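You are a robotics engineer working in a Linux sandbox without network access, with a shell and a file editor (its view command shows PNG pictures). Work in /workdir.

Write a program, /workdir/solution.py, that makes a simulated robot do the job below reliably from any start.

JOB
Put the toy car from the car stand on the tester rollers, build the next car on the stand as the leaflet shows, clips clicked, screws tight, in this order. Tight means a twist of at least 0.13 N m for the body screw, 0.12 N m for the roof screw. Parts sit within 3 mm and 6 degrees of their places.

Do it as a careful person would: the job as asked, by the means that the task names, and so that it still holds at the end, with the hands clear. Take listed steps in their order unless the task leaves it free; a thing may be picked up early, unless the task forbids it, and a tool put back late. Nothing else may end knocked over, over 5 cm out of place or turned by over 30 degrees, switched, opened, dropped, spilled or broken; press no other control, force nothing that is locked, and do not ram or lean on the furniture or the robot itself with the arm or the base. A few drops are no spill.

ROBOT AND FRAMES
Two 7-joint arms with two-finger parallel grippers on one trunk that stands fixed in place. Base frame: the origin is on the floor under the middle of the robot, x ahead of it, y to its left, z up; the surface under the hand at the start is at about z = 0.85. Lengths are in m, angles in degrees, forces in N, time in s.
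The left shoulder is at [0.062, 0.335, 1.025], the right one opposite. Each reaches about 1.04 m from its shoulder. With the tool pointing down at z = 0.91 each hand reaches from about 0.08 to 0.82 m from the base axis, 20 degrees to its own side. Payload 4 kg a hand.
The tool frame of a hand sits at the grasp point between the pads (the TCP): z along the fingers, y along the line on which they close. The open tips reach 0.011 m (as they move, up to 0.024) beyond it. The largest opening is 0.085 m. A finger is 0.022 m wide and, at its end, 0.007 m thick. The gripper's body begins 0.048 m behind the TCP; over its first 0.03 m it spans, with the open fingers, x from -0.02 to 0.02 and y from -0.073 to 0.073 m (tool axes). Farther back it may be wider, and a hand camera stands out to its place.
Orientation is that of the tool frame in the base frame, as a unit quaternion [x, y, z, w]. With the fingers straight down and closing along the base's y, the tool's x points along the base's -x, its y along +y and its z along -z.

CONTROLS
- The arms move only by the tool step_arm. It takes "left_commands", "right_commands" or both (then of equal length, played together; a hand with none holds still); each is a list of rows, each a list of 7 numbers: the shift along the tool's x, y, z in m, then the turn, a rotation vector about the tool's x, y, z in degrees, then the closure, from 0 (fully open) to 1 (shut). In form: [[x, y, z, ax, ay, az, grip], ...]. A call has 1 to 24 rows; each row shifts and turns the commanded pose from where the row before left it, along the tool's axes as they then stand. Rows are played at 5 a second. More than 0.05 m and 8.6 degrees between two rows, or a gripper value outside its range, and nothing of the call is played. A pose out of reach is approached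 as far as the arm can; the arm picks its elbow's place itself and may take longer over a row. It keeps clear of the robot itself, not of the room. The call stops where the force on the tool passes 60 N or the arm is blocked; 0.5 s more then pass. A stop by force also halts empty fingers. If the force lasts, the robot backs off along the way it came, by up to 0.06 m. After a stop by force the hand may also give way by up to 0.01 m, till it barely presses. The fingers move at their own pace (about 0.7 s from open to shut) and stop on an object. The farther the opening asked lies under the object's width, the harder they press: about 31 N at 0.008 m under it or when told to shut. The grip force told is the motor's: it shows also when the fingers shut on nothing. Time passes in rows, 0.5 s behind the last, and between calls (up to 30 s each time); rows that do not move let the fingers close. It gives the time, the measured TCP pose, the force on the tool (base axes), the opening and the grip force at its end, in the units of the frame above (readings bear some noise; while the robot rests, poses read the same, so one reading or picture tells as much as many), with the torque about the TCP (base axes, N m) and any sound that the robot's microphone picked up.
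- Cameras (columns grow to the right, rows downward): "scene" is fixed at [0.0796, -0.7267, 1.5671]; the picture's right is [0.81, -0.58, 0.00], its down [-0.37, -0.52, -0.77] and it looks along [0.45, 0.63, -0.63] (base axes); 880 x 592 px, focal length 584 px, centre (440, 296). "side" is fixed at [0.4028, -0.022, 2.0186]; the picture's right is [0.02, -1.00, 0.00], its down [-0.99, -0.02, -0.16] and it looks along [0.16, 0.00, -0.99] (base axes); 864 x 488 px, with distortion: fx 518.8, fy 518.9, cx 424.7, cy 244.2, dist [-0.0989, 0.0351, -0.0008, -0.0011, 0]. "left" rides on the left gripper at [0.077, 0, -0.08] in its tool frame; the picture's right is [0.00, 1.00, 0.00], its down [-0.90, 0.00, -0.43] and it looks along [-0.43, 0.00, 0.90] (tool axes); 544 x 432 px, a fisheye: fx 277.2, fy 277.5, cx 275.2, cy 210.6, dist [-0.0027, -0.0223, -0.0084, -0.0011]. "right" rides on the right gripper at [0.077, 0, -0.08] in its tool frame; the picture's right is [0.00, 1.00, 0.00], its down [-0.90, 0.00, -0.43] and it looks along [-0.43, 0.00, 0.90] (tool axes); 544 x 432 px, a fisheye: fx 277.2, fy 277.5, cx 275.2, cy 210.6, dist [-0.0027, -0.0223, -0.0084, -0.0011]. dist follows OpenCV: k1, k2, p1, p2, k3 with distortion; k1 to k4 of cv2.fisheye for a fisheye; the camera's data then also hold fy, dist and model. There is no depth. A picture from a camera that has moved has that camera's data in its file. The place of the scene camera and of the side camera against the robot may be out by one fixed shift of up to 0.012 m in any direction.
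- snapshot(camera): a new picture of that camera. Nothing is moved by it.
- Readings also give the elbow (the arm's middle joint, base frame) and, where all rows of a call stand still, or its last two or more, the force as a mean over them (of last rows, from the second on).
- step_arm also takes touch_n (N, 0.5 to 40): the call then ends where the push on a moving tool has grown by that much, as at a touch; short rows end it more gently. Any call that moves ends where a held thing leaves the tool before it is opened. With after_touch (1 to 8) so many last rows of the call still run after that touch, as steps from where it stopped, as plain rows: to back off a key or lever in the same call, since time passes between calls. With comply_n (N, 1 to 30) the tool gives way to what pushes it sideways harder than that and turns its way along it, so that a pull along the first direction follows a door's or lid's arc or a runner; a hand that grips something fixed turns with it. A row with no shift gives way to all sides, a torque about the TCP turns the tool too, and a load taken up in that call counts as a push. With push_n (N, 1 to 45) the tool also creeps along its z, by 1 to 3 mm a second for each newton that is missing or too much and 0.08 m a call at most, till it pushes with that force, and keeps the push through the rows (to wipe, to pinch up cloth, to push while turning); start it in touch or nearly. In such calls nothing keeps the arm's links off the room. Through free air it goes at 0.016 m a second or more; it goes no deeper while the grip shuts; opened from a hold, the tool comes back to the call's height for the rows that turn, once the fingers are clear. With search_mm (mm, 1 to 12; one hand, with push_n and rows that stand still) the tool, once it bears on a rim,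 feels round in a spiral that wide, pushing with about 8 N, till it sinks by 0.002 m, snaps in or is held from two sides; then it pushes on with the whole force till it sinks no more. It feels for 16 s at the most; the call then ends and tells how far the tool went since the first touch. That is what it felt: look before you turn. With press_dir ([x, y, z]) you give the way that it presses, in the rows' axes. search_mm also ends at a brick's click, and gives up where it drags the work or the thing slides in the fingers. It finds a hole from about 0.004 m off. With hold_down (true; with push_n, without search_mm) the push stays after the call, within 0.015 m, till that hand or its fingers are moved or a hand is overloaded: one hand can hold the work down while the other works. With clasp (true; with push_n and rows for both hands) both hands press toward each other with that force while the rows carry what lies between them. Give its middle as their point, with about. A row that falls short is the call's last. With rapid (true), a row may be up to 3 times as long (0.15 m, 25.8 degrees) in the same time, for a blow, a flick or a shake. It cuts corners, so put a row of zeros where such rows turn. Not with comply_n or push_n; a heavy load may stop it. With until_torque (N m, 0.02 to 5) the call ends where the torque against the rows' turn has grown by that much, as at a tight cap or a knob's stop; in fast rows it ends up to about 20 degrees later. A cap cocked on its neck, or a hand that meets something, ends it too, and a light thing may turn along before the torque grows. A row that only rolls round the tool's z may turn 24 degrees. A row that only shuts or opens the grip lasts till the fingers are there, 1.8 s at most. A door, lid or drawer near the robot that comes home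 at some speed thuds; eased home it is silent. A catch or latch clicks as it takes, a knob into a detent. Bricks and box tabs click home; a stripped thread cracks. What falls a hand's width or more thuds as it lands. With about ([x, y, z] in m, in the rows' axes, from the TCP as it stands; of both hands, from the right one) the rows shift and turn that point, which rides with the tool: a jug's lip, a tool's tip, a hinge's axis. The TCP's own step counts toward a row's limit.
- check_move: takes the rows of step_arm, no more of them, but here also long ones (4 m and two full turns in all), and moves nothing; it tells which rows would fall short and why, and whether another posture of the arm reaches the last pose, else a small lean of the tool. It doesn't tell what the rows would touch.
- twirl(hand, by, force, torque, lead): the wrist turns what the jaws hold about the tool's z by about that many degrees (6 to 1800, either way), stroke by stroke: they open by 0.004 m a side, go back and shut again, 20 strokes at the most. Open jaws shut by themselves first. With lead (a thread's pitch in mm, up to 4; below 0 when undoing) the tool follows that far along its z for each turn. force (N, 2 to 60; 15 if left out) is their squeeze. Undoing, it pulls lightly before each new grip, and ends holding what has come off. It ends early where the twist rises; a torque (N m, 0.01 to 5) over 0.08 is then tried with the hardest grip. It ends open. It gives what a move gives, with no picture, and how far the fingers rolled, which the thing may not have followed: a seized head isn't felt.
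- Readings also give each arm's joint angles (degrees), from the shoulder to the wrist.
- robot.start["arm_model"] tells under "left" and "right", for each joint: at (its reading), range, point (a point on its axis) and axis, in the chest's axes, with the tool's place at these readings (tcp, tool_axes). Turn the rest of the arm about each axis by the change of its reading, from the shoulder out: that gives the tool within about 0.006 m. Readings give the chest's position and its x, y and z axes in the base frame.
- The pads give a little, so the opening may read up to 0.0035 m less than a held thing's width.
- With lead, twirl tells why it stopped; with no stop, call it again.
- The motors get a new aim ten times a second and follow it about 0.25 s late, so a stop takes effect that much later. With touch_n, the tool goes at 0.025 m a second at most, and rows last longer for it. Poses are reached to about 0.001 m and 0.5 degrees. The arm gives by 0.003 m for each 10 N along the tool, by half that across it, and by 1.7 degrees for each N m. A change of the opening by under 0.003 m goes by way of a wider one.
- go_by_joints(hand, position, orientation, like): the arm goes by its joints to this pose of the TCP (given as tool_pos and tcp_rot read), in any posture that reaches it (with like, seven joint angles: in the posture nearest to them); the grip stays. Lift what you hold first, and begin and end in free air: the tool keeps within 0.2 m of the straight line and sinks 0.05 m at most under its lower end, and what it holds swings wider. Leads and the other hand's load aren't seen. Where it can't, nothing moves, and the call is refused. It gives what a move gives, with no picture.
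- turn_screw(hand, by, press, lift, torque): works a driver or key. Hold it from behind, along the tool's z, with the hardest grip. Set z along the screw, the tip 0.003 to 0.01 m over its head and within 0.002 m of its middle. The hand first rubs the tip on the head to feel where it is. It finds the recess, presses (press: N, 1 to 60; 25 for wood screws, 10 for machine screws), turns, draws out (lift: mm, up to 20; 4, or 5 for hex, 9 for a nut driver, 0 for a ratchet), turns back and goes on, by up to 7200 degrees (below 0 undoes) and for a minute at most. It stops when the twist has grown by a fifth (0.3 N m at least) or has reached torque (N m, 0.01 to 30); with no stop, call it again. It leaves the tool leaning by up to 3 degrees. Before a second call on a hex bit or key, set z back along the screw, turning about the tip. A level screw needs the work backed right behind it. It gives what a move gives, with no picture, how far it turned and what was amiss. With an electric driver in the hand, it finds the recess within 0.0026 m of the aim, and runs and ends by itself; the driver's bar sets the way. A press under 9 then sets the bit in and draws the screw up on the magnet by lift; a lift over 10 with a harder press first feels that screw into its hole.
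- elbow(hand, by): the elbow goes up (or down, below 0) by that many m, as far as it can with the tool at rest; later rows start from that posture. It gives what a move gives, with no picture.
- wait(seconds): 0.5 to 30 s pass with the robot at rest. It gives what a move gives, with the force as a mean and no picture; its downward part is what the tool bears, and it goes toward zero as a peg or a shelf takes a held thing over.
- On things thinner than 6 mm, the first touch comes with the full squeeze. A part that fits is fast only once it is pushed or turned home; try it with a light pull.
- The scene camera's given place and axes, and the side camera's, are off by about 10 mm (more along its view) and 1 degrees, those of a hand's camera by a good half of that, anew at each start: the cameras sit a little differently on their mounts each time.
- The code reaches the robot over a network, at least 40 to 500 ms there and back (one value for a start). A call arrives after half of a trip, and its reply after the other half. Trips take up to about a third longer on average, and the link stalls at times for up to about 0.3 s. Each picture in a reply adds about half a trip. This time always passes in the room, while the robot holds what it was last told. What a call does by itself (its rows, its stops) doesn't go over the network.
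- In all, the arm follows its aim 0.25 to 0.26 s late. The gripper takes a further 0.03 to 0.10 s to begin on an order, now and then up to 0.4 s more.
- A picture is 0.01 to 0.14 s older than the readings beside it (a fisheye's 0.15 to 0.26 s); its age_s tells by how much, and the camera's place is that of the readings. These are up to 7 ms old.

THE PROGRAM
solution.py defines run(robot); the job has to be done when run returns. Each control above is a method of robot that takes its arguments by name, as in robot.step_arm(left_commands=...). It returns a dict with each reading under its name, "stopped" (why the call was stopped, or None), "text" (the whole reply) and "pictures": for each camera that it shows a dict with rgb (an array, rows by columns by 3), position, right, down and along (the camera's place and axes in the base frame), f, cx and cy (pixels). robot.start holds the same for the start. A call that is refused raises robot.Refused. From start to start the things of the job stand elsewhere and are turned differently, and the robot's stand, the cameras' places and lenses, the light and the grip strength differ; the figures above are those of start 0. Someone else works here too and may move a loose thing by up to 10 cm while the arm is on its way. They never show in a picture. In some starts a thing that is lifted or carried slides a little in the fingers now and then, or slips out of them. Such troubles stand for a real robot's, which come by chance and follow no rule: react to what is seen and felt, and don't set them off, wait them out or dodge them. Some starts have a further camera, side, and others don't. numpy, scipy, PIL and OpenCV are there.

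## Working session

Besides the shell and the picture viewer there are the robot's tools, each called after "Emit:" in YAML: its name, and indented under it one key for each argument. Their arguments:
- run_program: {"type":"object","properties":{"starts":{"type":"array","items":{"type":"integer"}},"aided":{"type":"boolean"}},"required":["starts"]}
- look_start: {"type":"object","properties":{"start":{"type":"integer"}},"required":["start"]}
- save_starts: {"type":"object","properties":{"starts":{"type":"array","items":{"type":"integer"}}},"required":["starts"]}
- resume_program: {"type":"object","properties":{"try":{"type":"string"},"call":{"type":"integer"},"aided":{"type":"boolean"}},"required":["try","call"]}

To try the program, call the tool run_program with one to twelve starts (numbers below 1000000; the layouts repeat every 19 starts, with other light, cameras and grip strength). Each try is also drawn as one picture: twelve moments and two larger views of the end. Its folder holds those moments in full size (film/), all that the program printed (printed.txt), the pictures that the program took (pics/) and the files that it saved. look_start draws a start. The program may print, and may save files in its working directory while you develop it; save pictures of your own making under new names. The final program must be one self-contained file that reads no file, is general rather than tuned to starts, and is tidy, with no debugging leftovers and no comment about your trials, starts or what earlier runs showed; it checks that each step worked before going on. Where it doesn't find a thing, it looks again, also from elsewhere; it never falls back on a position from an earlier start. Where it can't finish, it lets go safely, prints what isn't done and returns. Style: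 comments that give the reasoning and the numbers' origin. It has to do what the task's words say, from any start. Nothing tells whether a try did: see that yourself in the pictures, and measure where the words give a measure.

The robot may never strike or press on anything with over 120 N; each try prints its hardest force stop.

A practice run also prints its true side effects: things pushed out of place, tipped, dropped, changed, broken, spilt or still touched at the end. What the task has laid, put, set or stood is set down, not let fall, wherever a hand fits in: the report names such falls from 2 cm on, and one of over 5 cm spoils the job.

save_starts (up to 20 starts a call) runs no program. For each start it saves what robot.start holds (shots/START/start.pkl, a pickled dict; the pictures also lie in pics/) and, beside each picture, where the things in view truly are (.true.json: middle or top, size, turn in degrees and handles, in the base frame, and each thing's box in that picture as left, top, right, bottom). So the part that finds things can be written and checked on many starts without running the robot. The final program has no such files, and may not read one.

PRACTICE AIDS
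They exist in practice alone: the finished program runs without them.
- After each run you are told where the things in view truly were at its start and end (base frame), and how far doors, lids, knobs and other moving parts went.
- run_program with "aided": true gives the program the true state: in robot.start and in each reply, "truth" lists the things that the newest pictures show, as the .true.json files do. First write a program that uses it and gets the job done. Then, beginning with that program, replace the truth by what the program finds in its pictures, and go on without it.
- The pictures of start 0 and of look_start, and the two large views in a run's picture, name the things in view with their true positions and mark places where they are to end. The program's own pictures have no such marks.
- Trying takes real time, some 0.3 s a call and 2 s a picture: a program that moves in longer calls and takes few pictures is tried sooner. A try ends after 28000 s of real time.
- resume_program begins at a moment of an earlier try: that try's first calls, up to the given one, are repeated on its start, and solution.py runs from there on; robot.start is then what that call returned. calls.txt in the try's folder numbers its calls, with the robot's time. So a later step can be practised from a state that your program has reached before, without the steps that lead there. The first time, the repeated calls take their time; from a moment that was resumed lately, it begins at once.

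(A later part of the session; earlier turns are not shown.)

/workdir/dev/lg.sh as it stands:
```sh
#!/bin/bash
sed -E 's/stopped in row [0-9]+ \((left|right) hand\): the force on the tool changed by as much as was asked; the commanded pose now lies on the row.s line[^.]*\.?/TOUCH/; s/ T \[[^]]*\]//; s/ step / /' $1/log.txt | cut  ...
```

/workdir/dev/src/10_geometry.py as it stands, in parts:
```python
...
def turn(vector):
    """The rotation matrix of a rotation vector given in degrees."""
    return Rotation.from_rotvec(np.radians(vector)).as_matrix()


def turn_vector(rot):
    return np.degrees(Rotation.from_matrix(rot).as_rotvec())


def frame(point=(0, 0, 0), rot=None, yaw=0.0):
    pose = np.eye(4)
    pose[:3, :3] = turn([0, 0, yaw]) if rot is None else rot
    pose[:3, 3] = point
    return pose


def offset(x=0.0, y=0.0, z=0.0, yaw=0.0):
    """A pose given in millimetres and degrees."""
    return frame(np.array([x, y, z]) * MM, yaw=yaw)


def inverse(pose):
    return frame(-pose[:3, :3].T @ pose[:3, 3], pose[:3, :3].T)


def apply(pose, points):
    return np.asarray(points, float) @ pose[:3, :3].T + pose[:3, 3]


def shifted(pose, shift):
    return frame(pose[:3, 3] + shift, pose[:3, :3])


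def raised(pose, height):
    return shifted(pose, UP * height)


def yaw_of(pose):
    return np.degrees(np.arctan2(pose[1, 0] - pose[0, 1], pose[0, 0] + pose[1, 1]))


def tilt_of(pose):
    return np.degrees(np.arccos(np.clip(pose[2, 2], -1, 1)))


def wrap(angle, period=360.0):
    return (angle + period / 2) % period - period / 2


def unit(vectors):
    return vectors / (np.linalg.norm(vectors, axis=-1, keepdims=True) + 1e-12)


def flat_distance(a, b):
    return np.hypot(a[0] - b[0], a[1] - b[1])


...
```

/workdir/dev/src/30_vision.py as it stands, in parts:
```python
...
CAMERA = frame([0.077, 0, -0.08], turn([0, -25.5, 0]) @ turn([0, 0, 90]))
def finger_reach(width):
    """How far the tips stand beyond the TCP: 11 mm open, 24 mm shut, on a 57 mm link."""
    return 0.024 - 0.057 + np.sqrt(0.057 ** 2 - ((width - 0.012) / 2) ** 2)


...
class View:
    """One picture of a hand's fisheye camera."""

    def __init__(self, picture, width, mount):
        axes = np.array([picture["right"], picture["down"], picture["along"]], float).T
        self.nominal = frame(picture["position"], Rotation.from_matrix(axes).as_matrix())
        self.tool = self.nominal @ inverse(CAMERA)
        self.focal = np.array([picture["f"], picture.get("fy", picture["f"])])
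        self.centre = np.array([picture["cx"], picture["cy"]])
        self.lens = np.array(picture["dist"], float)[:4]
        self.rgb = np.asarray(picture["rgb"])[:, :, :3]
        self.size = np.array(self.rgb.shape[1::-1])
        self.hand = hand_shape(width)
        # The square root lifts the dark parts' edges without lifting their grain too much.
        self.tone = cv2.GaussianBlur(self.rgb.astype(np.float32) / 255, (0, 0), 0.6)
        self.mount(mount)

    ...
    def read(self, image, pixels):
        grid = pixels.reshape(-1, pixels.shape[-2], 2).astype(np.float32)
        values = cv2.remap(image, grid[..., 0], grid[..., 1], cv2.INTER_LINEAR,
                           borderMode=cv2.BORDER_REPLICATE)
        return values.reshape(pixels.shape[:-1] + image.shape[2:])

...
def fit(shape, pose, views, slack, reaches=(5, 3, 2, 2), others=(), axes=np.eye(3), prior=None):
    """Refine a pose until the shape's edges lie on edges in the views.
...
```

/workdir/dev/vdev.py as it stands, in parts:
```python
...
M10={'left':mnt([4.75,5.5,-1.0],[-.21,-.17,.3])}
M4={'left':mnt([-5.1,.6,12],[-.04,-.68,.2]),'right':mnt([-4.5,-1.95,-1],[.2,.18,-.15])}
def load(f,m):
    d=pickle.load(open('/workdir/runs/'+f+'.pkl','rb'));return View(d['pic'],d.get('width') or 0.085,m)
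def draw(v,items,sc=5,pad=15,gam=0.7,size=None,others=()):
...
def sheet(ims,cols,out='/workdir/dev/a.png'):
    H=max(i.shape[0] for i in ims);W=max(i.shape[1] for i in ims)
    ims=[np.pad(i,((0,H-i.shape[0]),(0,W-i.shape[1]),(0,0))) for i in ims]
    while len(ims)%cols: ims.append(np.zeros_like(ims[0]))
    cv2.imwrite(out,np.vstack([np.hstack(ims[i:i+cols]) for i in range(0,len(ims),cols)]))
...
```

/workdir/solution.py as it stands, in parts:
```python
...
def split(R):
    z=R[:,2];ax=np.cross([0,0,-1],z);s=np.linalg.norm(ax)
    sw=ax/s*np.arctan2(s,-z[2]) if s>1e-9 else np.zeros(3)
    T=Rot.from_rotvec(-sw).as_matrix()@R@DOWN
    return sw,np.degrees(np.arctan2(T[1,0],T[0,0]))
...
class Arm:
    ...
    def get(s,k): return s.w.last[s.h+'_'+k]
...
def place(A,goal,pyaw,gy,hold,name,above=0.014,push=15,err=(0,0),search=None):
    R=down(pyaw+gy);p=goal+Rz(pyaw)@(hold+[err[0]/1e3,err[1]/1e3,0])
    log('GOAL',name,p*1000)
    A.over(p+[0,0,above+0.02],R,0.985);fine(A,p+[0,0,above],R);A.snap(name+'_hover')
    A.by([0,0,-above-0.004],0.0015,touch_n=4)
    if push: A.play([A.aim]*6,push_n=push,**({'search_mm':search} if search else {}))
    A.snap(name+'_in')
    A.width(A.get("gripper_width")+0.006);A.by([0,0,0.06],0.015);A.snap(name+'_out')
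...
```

View /workdir/dev/a.png

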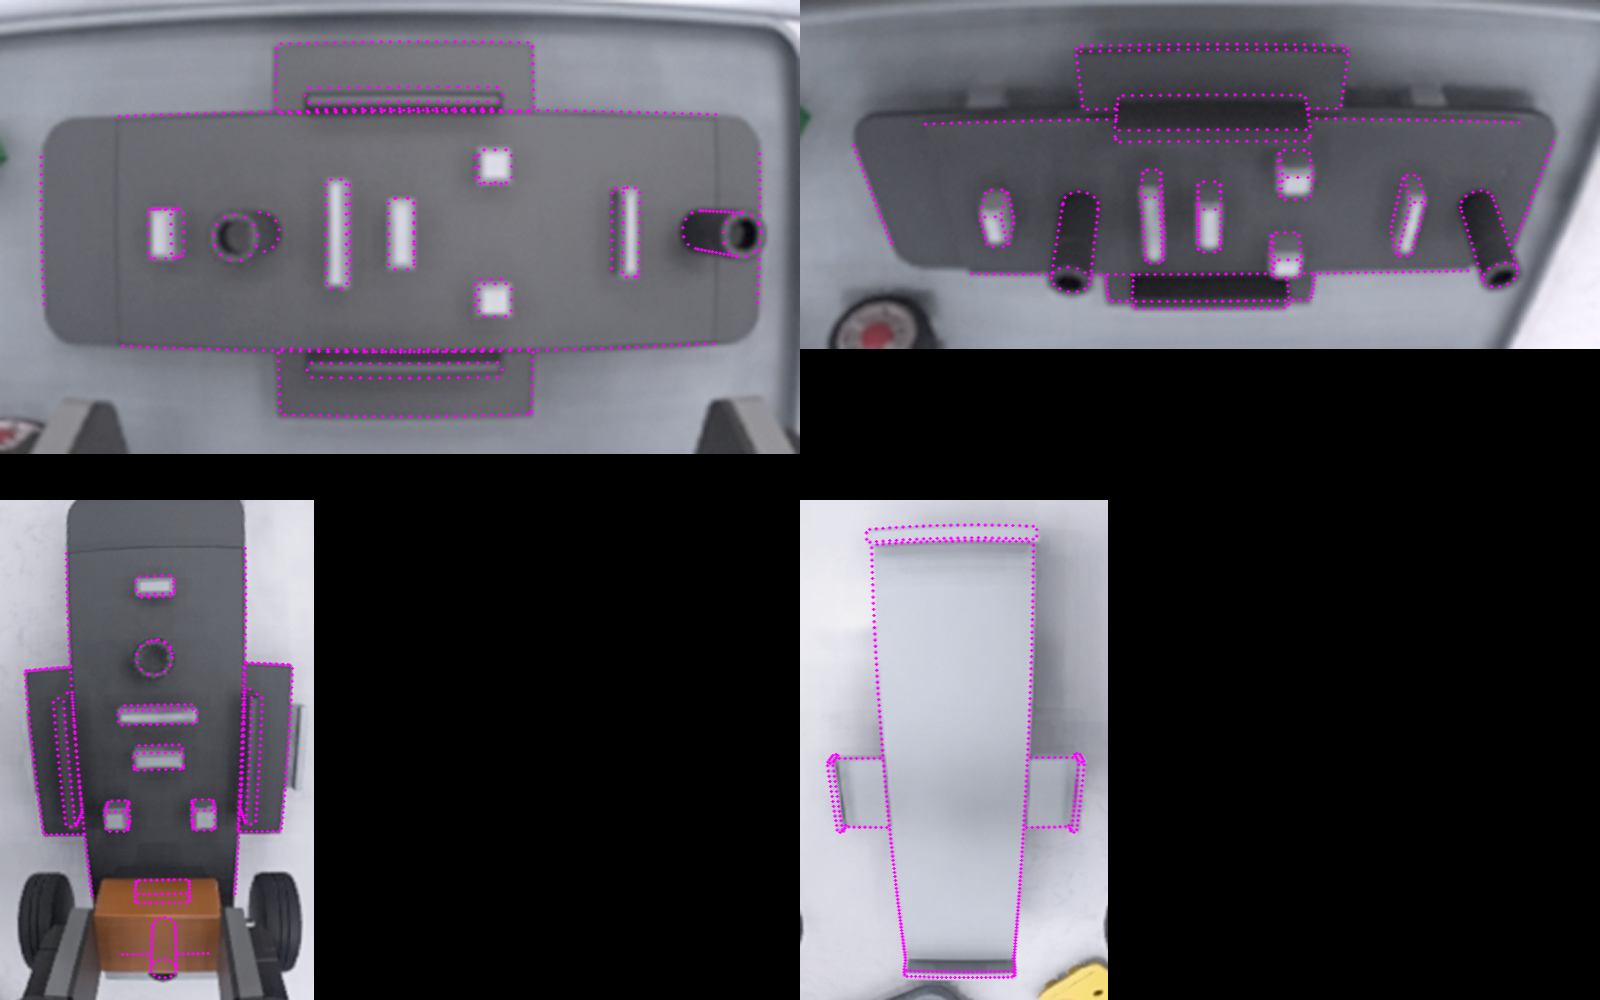

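```bash
cd /workdir
for d in runs/005_start0 runs/005_start4 runs/006_start10 runs/009_start10; do echo $d; ls -l --time-style=full-iso $d | awk '{print $7,$9}' | sort | sed -n '2p;3p;$p'; done
```

```text
runs/005_start0
00:00:00.000000000 calls.txt
00:00:00.000000000 film.png
19:45:13.442270177 film
runs/005_start4
00:00:00.000000000 calls.txt
00:00:00.000000000 film.png
19:45:12.466270221 film
runs/006_start10
00:00:00.000000000 calls.txt
00:00:00.000000000 film.png
19:56:13.166240550 film
runs/009_start10
00:00:00.000000000 calls.txt
00:00:00.000000000 film.png
20:17:25.694183402 film
```

```bash
cd /workdir; cat > dev/src/40_arm.py <<'E'

# ----------------------------------------------------------------------------
# Moving an arm.
# ----------------------------------------------------------------------------

FULL_OPENING = 0.085
WRIST = 0.31  # from the TCP back to the wrist's centre (arm_model)
STRETCH = 0.722  # shoulder to wrist: 0.735 with the elbow straight, less a margin
POINTING_DOWN = np.diag([-1.0, 1.0, -1.0])


class Trouble(Exception):
    """A step went wrong; the caller looks again or gives up."""


def hand_pose(point, yaw, lean=0.0):
    """The tool pointing down, turned by yaw, then leaning its tips toward its camera's side."""
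    return frame(point, turn([0, 0, yaw]) @ POINTING_DOWN @ turn([0, lean, 0]))


def lean_and_yaw(pose):
    """Split a tool's orientation into a lean (a level rotation vector) and a yaw."""
    axis = np.cross(-UP, pose[:3, 2])
    lean = unit(axis) * np.degrees(np.arctan2(np.linalg.norm(axis), -pose[2, 2]))
    return lean, yaw_of(turn(-lean) @ pose[:3, :3] @ POINTING_DOWN)


class Arm:
    def __init__(self, robot, side):
        self.robot, self.side = robot, side
        self.sign = 1 if side == "left" else -1
        self.shoulder = np.array([0.062, 0.335 * self.sign, 1.025])
        self.reply = robot.start
        self.aim = self.tool  # the commanded pose, which rows are counted from
        self.closure = 0.0
        self.mount = np.eye(4)
        self.heard = ""

    @property
    def tool(self):
        return frame(self.reply[self.side + "_tool_pos"],
                     Rotation.from_quat(self.reply[self.side + "_tcp_rot"]).as_matrix())

    @property
    def width(self):
        return self.reply[self.side + "_gripper_width"]

    def call(self, control, **arguments):
        self.reply = getattr(self.robot, control)(**arguments)
        self.heard += " ".join(line for line in self.reply["text"].splitlines() if line.startswith("heard"))
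        return self.reply

    def roll(self, pose):
        """The tool's yaw against the arm's heading, 0 to 360: the last joint's ends lie at both."""
        wrist = pose[:3, 3] - WRIST * pose[:3, 2] - self.shoulder
        return (lean_and_yaw(pose)[1] - np.degrees(np.arctan2(wrist[1], wrist[0]))) % 360

    def stretch(self, pose):
        return np.linalg.norm(pose[:3, 3] - WRIST * pose[:3, 2] - self.shoulder)

    def reaches(self, pose):
        return self.stretch(pose) < STRETCH and 20 < self.roll(pose) < 340

    def _path(self, goals, step):
        """Rows through the goals, eased at both ends, never rolling across the last joint's gap."""
        knots = []
        for pose in [self.aim, *goals]:
            lean, yaw = lean_and_yaw(pose)
            heading = wrap(yaw - self.roll(pose))
            knots.append([*pose[:3, 3], *lean, heading + self.roll(pose)])
        knots = np.array(knots)
        legs = np.diff(knots, axis=0)
        # Rows may hold 50 mm and 8.6 degrees.
        cost = np.maximum(np.linalg.norm(legs[:, :3], axis=1) / step, np.linalg.norm(legs[:, 3:], axis=1) / 8)
        marks = np.concatenate([[0], np.cumsum(cost + 1e-6)])
        pace = np.ones(int(np.ceil(marks[-1])))
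        if step > 0.005 and marks[-1] > 1:
            pace = np.concatenate([[0.5], pace[1:], [0.5, 0.2]])
        at = np.cumsum(pace) / pace.sum() * marks[-1]
        rows = np.stack([np.interp(at, marks, column) for column in knots.T], 1)
        return [frame(row[:3], turn(row[3:6]) @ hand_pose(row[:3], row[6])[:3, :3]) for row in rows]

    def _play(self, poses, **options):
        """Play absolute poses as rows. Returns whether something stopped them."""
        for first in range(0, len(poses), 24):
            chain = [self.aim, *poses[first:first + 24]]
            steps = [inverse(a) @ b for a, b in zip(chain, chain[1:])]
            rows = [[*map(float, s[:3, 3]), *map(float, turn_vector(s[:3, :3])), self.closure] for s in steps]
            reply = self.call("step_arm", **{self.side + "_commands": rows}, **options)
            self.aim = chain[-1]
            if "out of reach" in reply["text"]:
                self.aim = self.tool
                raise Trouble("a pose is out of reach")
            if reply["stopped"]:
                self.aim = self._stopping_place(chain)
                return True
        return False

    def _stopping_place(self, chain):
        """After a stop the commanded pose lies on the rows' line, as far along as the tool got."""
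        tool = self.tool
        between = [frame(a[:3, 3] + share * (b - a)[:3, 3],
                         a[:3, :3] @ turn(share * turn_vector(a[:3, :3].T @ b[:3, :3])))
                   for a, b in zip(chain, chain[1:]) for share in np.linspace(0, 1, 11)]
        misses = [np.linalg.norm((pose - tool)[:3] * [0.1, 0.1, 0.1, 1]) for pose in between]
        return between[int(np.argmin(misses))] if min(misses) < 3 * MM else tool

    def move(self, *goals, step=0.045, **options):
        """Move through the goals. Returns whether a touch stopped the move."""
        stopped = self._play(self._path(goals, step), **options)
        if stopped and not options:
            raise Trouble("the hand met something")
        return stopped

    def travel(self, goal, height, step=0.045):
        """Go to a pose by way of a safe height."""
        way = [raised(pose, max(0.0, height - pose[2, 3])) for pose in (self.aim, goal)]
        self.move(*way, goal, step=step)

    def rise(self, height):
        self.move(raised(self.aim, height), step=0.015)

    def feel(self, shift, force, step=0.002):
        """Move slowly until the push has grown by force. Returns whether it has."""
        return self.move(shifted(self.aim, shift), step=step, touch_n=force)

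    def settle(self, goal, within=0.5 * MM, tries=3):
        """Reach a pose closely. The joints stick by about 1 mm; a dying wiggle frees them."""
        for _ in range(tries):
            wiggle = [frame(goal[:3, 3] + 1.2 * MM * size, goal[:3, :3] @ turn([0.3 * size] * 3))
                      for size in np.linspace(1, 0, 9) * (-1) ** np.arange(9)]
            if self._play(self._path([goal], 0.015) + wiggle):
                raise Trouble("the hand met something")
            tool = self.tool
            if flat_distance(tool[:3, 3], goal[:3, 3]) < within and abs(tool[2, 3] - goal[2, 3]) < 2 * within:
                return
            # Most of what is left is an offset of the commanded pose: count rows from there.
            self.aim = frame(goal[:3, 3] + 0.75 * (tool - goal)[:3, 3],
                             turn(0.75 * turn_vector(tool[:3, :3] @ goal[:3, :3].T)) @ goal[:3, :3])

    def set_opening(self, width):
        """The opening for the moves to come."""
        self.closure = float(np.clip(1 - width / FULL_OPENING, 0, 1))

    def open_to(self, width):
        self.set_opening(width)
        self._play([self.aim])

    def look(self):
        reply = self.call("snapshot", camera=self.side)
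        return View(reply["pictures"][self.side], self.tool[:3, 3], self.width, self.mount)

    def viewpoint(self, target, distance, yaw, slant=0.0):
        """The tool pose whose camera looks at target from distance, slant degrees off the plumb."""
        tool = hand_pose((0, 0, 0), yaw, 25.5 - slant)
        camera = tool @ CAMERA
        return shifted(tool, np.asarray(target) - distance * camera[:3, 2] - camera[:3, 3])

E
python3 - <<'E'
p='/workdir/dev/src/30_vision.py';s=open(p).read()
s=s.replace('''    def __init__(self, picture, width, mount):
        axes = np.array([picture["right"], picture["down"], picture["along"]], float).T
        self.nominal = frame(picture["position"], Rotation.from_matrix(axes).as_matrix())
        self.tool = self.nominal @ inverse(CAMERA)
''','''    def __init__(self, picture, tcp, width, mount):
        # The camera's axes are told with more digits than the tool's quaternion.
        axes = np.array([picture["right"], picture["down"], picture["along"]], float).T
        self.tool = frame(tcp, Rotation.from_matrix(axes).as_matrix() @ CAMERA[:3, :3].T)
        self.nominal = self.tool @ CAMERA
''').replace("        # The square root lifts the dark parts' edges without lifting their grain too much.\n","")
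open(p,'w').write(s)
p='/workdir/dev/vdev.py';s=open(p).read()
s=s.replace("View(d['pic'],d.get('width') or 0.085,m)","View(d['pic'],d['pose'][0],d.get('width') or 0.085,m if m is not None else d['mount'])").replace("def load(f,m):","def load(f,m=None):")
open(p,'w').write(s)
E
cat > dev/hook.py <<'E'

# ---- dev hooks: logging and picture saving
import pickle, time, re
np.set_printoptions(suppress=True,precision=1,linewidth=170)
LOG=open('log.txt','w');NCALL=[0];TRUTH={};T0=time.time()
def log(*a): print(*a,file=LOG,flush=True)
def pp(T): return f'{T[:3,3]*1000} y{yaw_of(T):.1f} t{tilt_of(T):.1f}'
_call=Arm.call
def _logged(self,control,**k):
    o=_call(self,control,**k);NCALL[0]+=1
    if o.get('truth') and control=='snapshot':
        t=o['truth'];t=t['things'] if isinstance(t,dict) else t;TRUTH.clear()
        for x in t: TRUTH.setdefault(x['name'],[]).append(x)
    if control=='snapshot':
        T=self.tool;pic=dict(o['pictures'][k['camera']])
        pickle.dump(dict(pic=pic,pose=(T[:3,3],T[:3,:3]),width=self.width,mount=self.mount,truth=o.get('truth'),side=self.side),open(f'v{NCALL[0]:04d}.pkl','wb'))
        log(f'#{NCALL[0]} snap');return o
    extra=' '.join(l for l in o['text'].split('\n') if not l.startswith(('left_','right_','chest','clock','left joints','right joints')))
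    extra=re.sub(r'stopped in row \d+ \((left|right) hand\): the force on the tool changed by as much as was asked; the commanded pose now lies on the row.s line, as far along as the tool got','TOUCH',extra)
    lean,yaw=lean_and_yaw(self.tool);s=self.side
    log(f"#{NCALL[0]} {s[0]}",'' if control=='step_arm' else control,{a:b for a,b in k.items() if 'commands' not in a and a!='hand'} or '',self.tool[:3,3]*1000,f'y{yaw:.1f}',lean[:2],'F',o[s+'_force'],'Tz',o[s+'_ft_torque'][2],'w',round(self.width*1000,1),o[s+'_grip_force'],extra)
    return o
Arm.call=_logged
def show(*names):
    for n in names:
        for x in TRUTH.get(n,[]): log('  TRUE',n,x.get('centre'),x.get('yaw'),x.get('tilt'),x.get('foot_top_z'))
def mnt(t,r): return frame(CAMERA[:3,:3].T@np.array(t)/1000,turn(r))
E
cat > dev/x0.py <<'E'
def setup(robot,n):
    NCALL[0]=n
    L,R=Arm(robot,'left'),Arm(robot,'right');L.mount=mnt([4.75,5.5,-1.0],[-.21,-.17,.3])
    return L,R
STAND0=frame([0.6374,0.2917,0.8872],yaw=-35)
def gp(w,tipz,gy,x=0,y=0): return hand_pose([x*MM,y*MM,tipz*MM+finger_reach(w*MM)],gy)
def looks(A,shape,pose,name,yaws=(60,180,290)):
    vs=[];c=apply(pose,shape.middle);hd=np.degrees(np.arctan2(*(c-A.shoulder)[1::-1]))
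    for i,(y,s) in enumerate(zip(yaws,(40,5,35))):
        g=A.viewpoint(c,0.16,hd+y,s)
        if A.stretch(g)>STRETCH: g=A.viewpoint(c,0.16,hd+y/6+20,s)
        if A.stretch(g)>STRETCH: continue
        A.travel(g,0.96);A.move(g);vs.append(A.look())
    T,q=fit(shape,pose,vs,(3,3,2,0.1,0.1,5));log('FIT',name,pp(T),round(q,2),'calls to',NCALL[0]);return T
def pick(A,T,grasp,w,opening,two=None):
    G=T@grasp;A.set_opening(opening*MM)
    A.travel(raised(G,0.03),0.96)
    if two:
        A.settle(raised(G,0.012));A.feel(-UP*(0.012-two[0]*MM),5);A.open_to(two[1]*MM);A.feel(-UP*two[0]*MM,5)
    else:
        A.settle(raised(G,0.016));A.feel(-UP*0.016,5,0.004)
    A.open_to(0);v=A.look();A.rise(0.04)
    return inverse(v.tool)@T
def put(A,shape,hold,place,C,above,placed,force=8,press=15,release=4):
    G=C@place@inverse(hold)
    A.travel(raised(G,(above+12)*MM),0.965,0.035);A.settle(raised(G,(above+3)*MM),tries=1)
    v=A.look()
    C,q=fit(CHASSIS,C,[v],(2,2,0.2,0.05,0.05,1),others=[(shape,v.tool@hold),*[(s,C@p) for s,p in placed]])
    P,q2=fit(shape,v.tool@hold,[v],(1,0.1,0.2,0.1,2,1),axes=v.tool[:3,:3],reaches=(3,2,2))
    log('chassis',pp(C),round(q,2),'inhand shift',(inverse(v.tool)@P)[:3,3]*1000-hold[:3,3]*1000,round(q2,2))
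    G=C@place@inverse(hold)
    for k,(dx,dy) in enumerate([(0,0),(0,1),(0,-1),(1,0),(-1,0),(0,2),(0,-2)]):
        A.settle(raised(C@offset(dx,dy)@place@inverse(hold),(above+3)*MM),0.4*MM)
        A.feel(-UP*(above+7)*MM,force,0.0015)
        e=(inverse(C@place)@A.tool@hold)[:3,3]*1000;log('  ERR',e)
        if e[2]<3: break
        A.rise(0.003)
    if press: A.feel(-UP*0.01,press,0.001);log('  ERR',(inverse(C@place)@A.tool@hold)[:3,3]*1000)
    A.look();A.open_to(A.width+release*MM);A.rise(0.05);A.look()
    return C
E
cat > dev/e1.py <<'E'
def run(robot):
    L,R=setup(robot,107);C=frame([0.6384,0.291,0.8875],yaw=-34.7);placed=[]
    C=looks(L,CHASSIS,C,'chassis')
    for name,shape,T,g,w,op,two,xy,tn in [
        ('motor axle',MOTOR_AXLE,frame([0.489,-0.075,0.869]),gp(36,14.5,90),36,42,None,PEGS['motor axle'],'motor axle'),
        ('front axle',FRONT_AXLE,frame([0.489,-0.01,0.869]),gp(30,8,90),30,38,(7,33),PEGS['front axle'],'front axle'),
        ('horn',HORN,frame([0.394,-0.043,0.854],yaw=-51),gp(30,6.5,90),30,40,None,PEGS['horn'],'horn unit'),
        ('ballast',BALLAST,frame([0.41,-0.119,0.854],yaw=0),gp(19,5,90,0,2),19,30,None,(0,FRONT_POST),'ballast weight'),
        ('seat',SEAT,frame([0.319,-0.087,0.85],yaw=-62),gp(5,22,180,0,7.5),5,16,None,PEGS['left seat'],'bucket seat')]:
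        log('==',name)
        T=looks(L,shape,T,name)
        hold=pick(L,T,g,w,op,two)
        pl=offset(*xy,DECK)
        C=put(L,shape,hold,pl,C,23 if name=='ballast' else 9,placed,release=3.2 if 'axle' in name else 5);placed.append((shape,pl));show(tn,'chassis')
    print(time.time()-T0)
E
cat > dev/mk.sh <<'E'
cd /workdir; cat dev/src/[1-4]*.py dev/hook.py dev/x0.py dev/e1.py > solution.py
E
sh dev/mk.sh
```

```text
(no output)
```

Emit:
resume_program:
  try: "007_start10"
  call: 107
  aided: true

```text
start 10: the program crashed; ended at 175 s after 3 calls; force stops 0; side effects: none; picture: runs/011_start10/film.png
truly, at the start (base frame, m): toy car middle [0.637, 0.292, 0.915], turned -35.0 degrees; tester rollers top [0.835, -0.015, 0.899], turned -90.0 degrees; chassis middle [0.399, 0.085, 0.878], turned 0.0 degrees; ballast weight middle [0.41, -0.119, 0.862], turned 65.0 degrees; body shell middle [0.491, -0.215, 0.88], turned 0.0 degrees; front axle middle [0.489, -0.01, 0.878], turned 0.0 degrees; motor axle middle [0.489, -0.075, 0.879], turned 0.0 degrees; dashboard middle [0.332, -0.286, 0.867], turned 73.0 degrees; horn unit middle [0.394, -0.043, 0.862], turned -51.0 degrees; bucket seat middle [0.319, -0.087, 0.867], turned -62.0 degrees; bucket seat middle [0.324, -0.18, 0.867], turned -28.0 degrees; roof panel middle [0.399, -0.273, 0.869], turned 0.0 degrees; body screw middle [0.493, 0.278, 0.864], turned -23.0 degrees; body screw middle [0.523, 0.054, 0.868], turned 85.0 degrees; roof screw middle [0.328, 0.119, 0.864], turned 10.0 degrees; direction switch middle [0.665, -0.165, 1.039], slid to -0.005 (shut -0.005, open 0.005)
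truly, at the end (base frame, m): toy car middle [0.834, -0.013, 0.934], turned -89.0 degrees; tester rollers top [0.835, -0.015, 0.899], turned -90.0 degrees; chassis middle [0.638, 0.291, 0.902], turned -35.0 degrees; ballast weight middle [0.41, -0.119, 0.862], turned 65.0 degrees; body shell middle [0.491, -0.215, 0.88], turned 0.0 degrees; front axle middle [0.489, -0.01, 0.878], turned 0.0 degrees; motor axle middle [0.489, -0.075, 0.879], turned 0.0 degrees; dashboard middle [0.332, -0.286, 0.867], turned 73.0 degrees; horn unit middle [0.394, -0.043, 0.862], turned -51.0 degrees; bucket seat middle [0.319, -0.087, 0.867], turned -62.0 degrees; bucket seat middle [0.324, -0.18, 0.867], turned -28.0 degrees; roof panel middle [0.399, -0.273, 0.869], turned 0.0 degrees; body screw middle [0.493, 0.278, 0.864], turned -23.0 degrees; body screw middle [0.523, 0.054, 0.868], turned 85.0 degrees; roof screw middle [0.328, 0.119, 0.864], turned 10.0 degrees; car roof middle [0.61, 0.114, 0.853], turned -80.0 degrees
truly, parts that move: direction switch slides from -5 (shut) to 5 (open) mm: -5 at the start, -5 to -5 on the way, -5 at the end
Traceback (most recent call last):
  File "solution.py", line 597, in run
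    C=looks(L,CHASSIS,C,'chassis')
  File "solution.py", line 567, in looks
    A.travel(g,0.96);A.move(g);vs.append(A.look())
                                         ~~~~~~^^
  File "solution.py", line 519, in look
    reply = self.call("snapshot", camera=self.side)
  File "solution.py", line 542, in _logged
    T=self.tool;pic=dict(o['pictures'][k['camera']])
      ^^^^^^^^^
  File "solution.py", line 410, in tool
    return frame(self.reply[self.side + "_tool_pos"],
                 ~~~~~~~~~~^^^^^^^^^^^^^^^^^^^^^^^^^
KeyError: 'left_tool_pos'
```

```bash
cd /workdir
python3 - <<'E'
p='/workdir/dev/src/40_arm.py';s=open(p).read()
s=s.replace('''        self.reply = getattr(self.robot, control)(**arguments)
        self.heard += " ".join(line for line in self.reply["text"].splitlines() if line.startswith("heard"))
        return self.reply
''','''        reply = getattr(self.robot, control)(**arguments)
        self.heard += " ".join(line for line in reply["text"].splitlines() if line.startswith("heard"))
        if self.side + "_tool_pos" in reply:
            self.reply = reply
        return reply
''')
open(p,'w').write(s)
E
sh dev/mk.sh
```

```text
(no output)
```

Emit:
resume_program:
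  try: "007_start10"
  call: 107
  aided: true

```text
start 10: the program ran to its end; ended at 481 s after 152 calls; force stops 0; side effects: none; picture: runs/012_start10/film.png
truly, at the start (base frame, m): toy car middle [0.637, 0.292, 0.915], turned -35.0 degrees; tester rollers top [0.835, -0.015, 0.899], turned -90.0 degrees; chassis middle [0.399, 0.085, 0.878], turned 0.0 degrees; ballast weight middle [0.41, -0.119, 0.862], turned 65.0 degrees; body shell middle [0.491, -0.215, 0.88], turned 0.0 degrees; front axle middle [0.489, -0.01, 0.878], turned 0.0 degrees; motor axle middle [0.489, -0.075, 0.879], turned 0.0 degrees; dashboard middle [0.332, -0.286, 0.867], turned 73.0 degrees; horn unit middle [0.394, -0.043, 0.862], turned -51.0 degrees; bucket seat middle [0.319, -0.087, 0.867], turned -62.0 degrees; bucket seat middle [0.324, -0.18, 0.867], turned -28.0 degrees; roof panel middle [0.399, -0.273, 0.869], turned 0.0 degrees; body screw middle [0.493, 0.278, 0.864], turned -23.0 degrees; body screw middle [0.523, 0.054, 0.868], turned 85.0 degrees; roof screw middle [0.328, 0.119, 0.864], turned 10.0 degrees; direction switch middle [0.665, -0.165, 1.039], slid to -0.005 (shut -0.005, open 0.005)
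truly, at the end (base frame, m): toy car middle [0.834, -0.013, 0.934], turned -89.0 degrees; tester rollers top [0.835, -0.015, 0.899], turned -90.0 degrees; chassis middle [0.636, 0.293, 0.902], turned -34.0 degrees; ballast weight middle [0.62, 0.268, 0.9], turned 34.0 degrees; body shell middle [0.491, -0.215, 0.88], turned 0.0 degrees; front axle middle [0.609, 0.252, 0.902], turned -34.0 degrees; motor axle middle [0.663, 0.332, 0.903], turned -34.0 degrees; dashboard middle [0.332, -0.286, 0.867], turned 73.0 degrees; horn unit middle [0.636, 0.293, 0.901], turned -33.0 degrees; bucket seat middle [0.658, 0.301, 0.91], turned -35.0 degrees; bucket seat middle [0.324, -0.18, 0.867], turned -28.0 degrees; roof panel middle [0.399, -0.273, 0.869], turned 0.0 degrees; body screw middle [0.493, 0.278, 0.864], turned -23.0 degrees; body screw middle [0.523, 0.054, 0.868], turned 85.0 degrees; roof screw middle [0.328, 0.119, 0.864], turned 10.0 degrees; motor axle left wheel middle [0.695, 0.314, 0.897], turned to 0.0 degrees (shut 0.0, open 360.0)
truly, parts that move: direction switch slides from -5 (shut) to 5 (open) mm: -5 at the start, -5 to -5 on the way, -5 at the end; front axle left wheel turns from 0 (shut) to 360 (open) degrees: -0 at the start, -0.4 to -0 on the way, -0.4 at the end; motor axle right wheel turns from 0 (shut) to 360 (open) degrees: -0 at the start, -0 to -0 on the way, -0 at the end; motor axle left wheel turns from 0 (shut) to 360 (open) degrees: -0 at the start, -0 to -0 on the way, 0 at the end; front axle right wheel turns from 0 (shut) to 360 (open) degrees: 0 at the start, -0.1 to 0 on the way, -0.1 at the end
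817.3729305267334
```

```bash
cd /workdir; D=$(ls -d runs/* | tail -1); dev/lg.sh $D 190 | grep -E "==|FIT|chassis|ERR|TRUE|TOUCH|heard|stopped"
```

```text
FIT chassis [638.2 291.  888. ] y-34.6 t0.0 0.58 calls to 116
== motor axle
FIT motor axle [488.9 -75.1 869.3] y0.1 t0.0 0.56 calls to 126
chassis [637.7 290.7 888.1] y-34.7 t0.0 0.52 inhand shift [-0.9 -0.   0.1] 0.56
#139 l  {'touch_n': 8} [664.4 330.4 930.2] y55.7 [ 0.  -0.3] F [-0.3, 0.3, 0.9] Tz 0.01 w 35.9 37.5 heard: snap TOUCH
  ERR [-0.4  0.7 -0.6]
#140 l  {'touch_n': 15} [664.6 330.  930.2] y55.7 [ 0.  -0.3] F [-0.9, 0.0, 1.3] Tz 0.01 w 35.9 37.5 TOUCH
  ERR [-0.   0.5 -0.6]
  TRUE motor axle [0.665, 0.33, 0.903] -34.0 0 [0.893, 0.913]
  TRUE chassis [0.638, 0.291, 0.902] -34.0 0 [0.887, 0.916]
== front axle
FIT front axle [489.1  -9.9 869.3] y0.4 t0.0 0.57 calls to 153
chassis [637.6 291.  888. ] y-34.5 t0.0 0.66 inhand shift [-0.5 -0.  -0.1] 0.6
#167 l  {'touch_n': 8} [610.1 251.  924.6] y55.7 [ 0.1 -0.1] F [-1.7, 0.5, 6.9] Tz -0.01 w 29.9 37.7 heard: snap
  ERR [ 0.3  0.1 -0.6]
  ERR [ 0.7  0.2 -0.7]
  TRUE front axle [0.609, 0.251, 0.902] -34.0 0 [0.893, 0.911]
  TRUE chassis [0.637, 0.291, 0.902] -34.0 0 [0.887, 0.916]
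== horn
FIT horn [393.9 -43.1 854.3] y-51.7 t0.0 0.66 calls to 181
chassis [636.1 291.2 887.9] y-34.5 t0.0 0.56 inhand shift [-1.1 -0.  -0. ] 0.7
#197 l  {'touch_n': 8} [635.9 292.1 922. ] y55.7 [-0.2 -0.4] F [-0.9, 0.8, 7.4] Tz 0.0 w 30.3 37.8 heard: snap
  ERR [-0.5 -0.7 -0.3]
#198 l  {'touch_n': 15} [635.9 292.2 922. ] y55.7 [-0.  -0.4] F [-0.4, 0.3, 1.8] Tz 0.01 w 30.3 37.5 TOUCH
  ERR [-0.6 -0.5 -0.3]
  TRUE horn unit [0.636, 0.292, 0.901] -33.0 0 [0.893, 0.909]
  TRUE chassis [0.636, 0.292, 0.902] -34.0 0 [0.887, 0.916]
== ballast
FIT ballast [ 409.9 -119.   854.5] y0.1 t0.0 0.85 calls to 211
chassis [635.3 291.3 888. ] y-34.3 t0.0 0.66 inhand shift [-0.7  0.1 -0. ] 0.73
  ERR [ 0.1 -0.2 -0.6]
#227 l  {'touch_n': 15} [620.5 269.7 922.2] y55.7 [-0.3 -0. ] F [-0.4, 0.3, 0.1] Tz 0.01 w 17.7 37.9 TOUCH
  ERR [ 0.2 -0.2 -0.6]
  TRUE ballast weight [0.619, 0.268, 0.9] 34.0 0 [0.892, 0.908]
  TRUE chassis [0.636, 0.292, 0.902] -35.0 0 [0.887, 0.916]
== seat
FIT seat [318.8 -87.  849.4] y-61.3 t0.0 0.51 calls to 240
chassis [635.5 291.9 888.2] y-34.5 t0.0 0.53 inhand shift [-2.  0. -0.] 0.45
#254 l  {'touch_n': 8} [661.3 307.8 938.4] y145.1 [-0.3 -0.1] F [-0.2, -0.3, 3.5] Tz 0.02 w 5.1 35.3 heard: snap
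  ERR [ 0.5  1.2 -1.7]
  ERR [ 0.7  1.5 -1.8]
  TRUE bucket seat [0.658, 0.301, 0.91] -35.0 0 [0.893, 0.928]
  TRUE bucket seat [0.324, -0.18, 0.867] -28.0 0 [0.85, 0.885]
  TRUE chassis [0.636, 0.293, 0.902] -34.0 0 [0.887, 0.916]
```

```bash
cd /workdir
dev/lg.sh runs/012_start10 | grep -E "snap$" | tr '\n' ' '; tail -3 runs/012_start10/calls.txt; cat > dev/t1.py <<'E'
from vdev import *
D='012_start10/v%04d'
ims=[]
for sh,T,ns in [(MOTOR_AXLE,frame([.4889,-.0751,.8693]),(120,123,126)),(SEAT,frame([.3188,-.087,.8494],yaw=-61.3),(234,237,240)),(HORN,frame([.3939,-.0431,.8543],yaw=-51.7),(175,178,181)),(BALLAST,frame([.4099,-.119,.8545]),(205,208,211))]:
    for n in ns:
        try: ims.append(draw(load(D%n),[(sh,T)],size=330,pad=10))
        except Exception as e: print(e)
sheet(ims,6)
E
cd dev; python3 t1.py
```

```text
#110 snap #113 snap #116 snap #120 snap #123 snap #126 snap #132 snap #136 snap #141 snap #144 snap #147 snap #150 snap #153 snap #161 snap #165 snap #167 l  {'touch_n': 8} [610.1 251.  924.6] y55.7 [ 0.1 -0.1] F [-1.7, 0.5, 6.9] Tz -0.01 w 29.9 37.7 heard: snap #169 snap #172 snap #175 snap #178 snap #181 snap #189 snap #193 snap #197 l  {'touch_n': 8} [635.9 292.1 922. ] y55.7 [-0.2 -0.4] F [-0.9, 0.8, 7.4] Tz 0.0 w 30.3 37.8 heard: snap #199 snap #202 snap #205 snap #208 snap #211 snap #218 snap #222 snap #228 snap #231 snap #234 snap #237 snap #240 snap #246 snap #250 snap #254 l  {'touch_n': 8} [661.3 307.8 938.4] y145.1 [-0.3 -0.1] F [-0.2, -0.3, 3.5] Tz 0.02 w 5.1 35.3 heard: snap #256 snap #259 snap 257 478.6 s step_arm
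258 480.5 s step_arm
259 480.8 s snapshot
```

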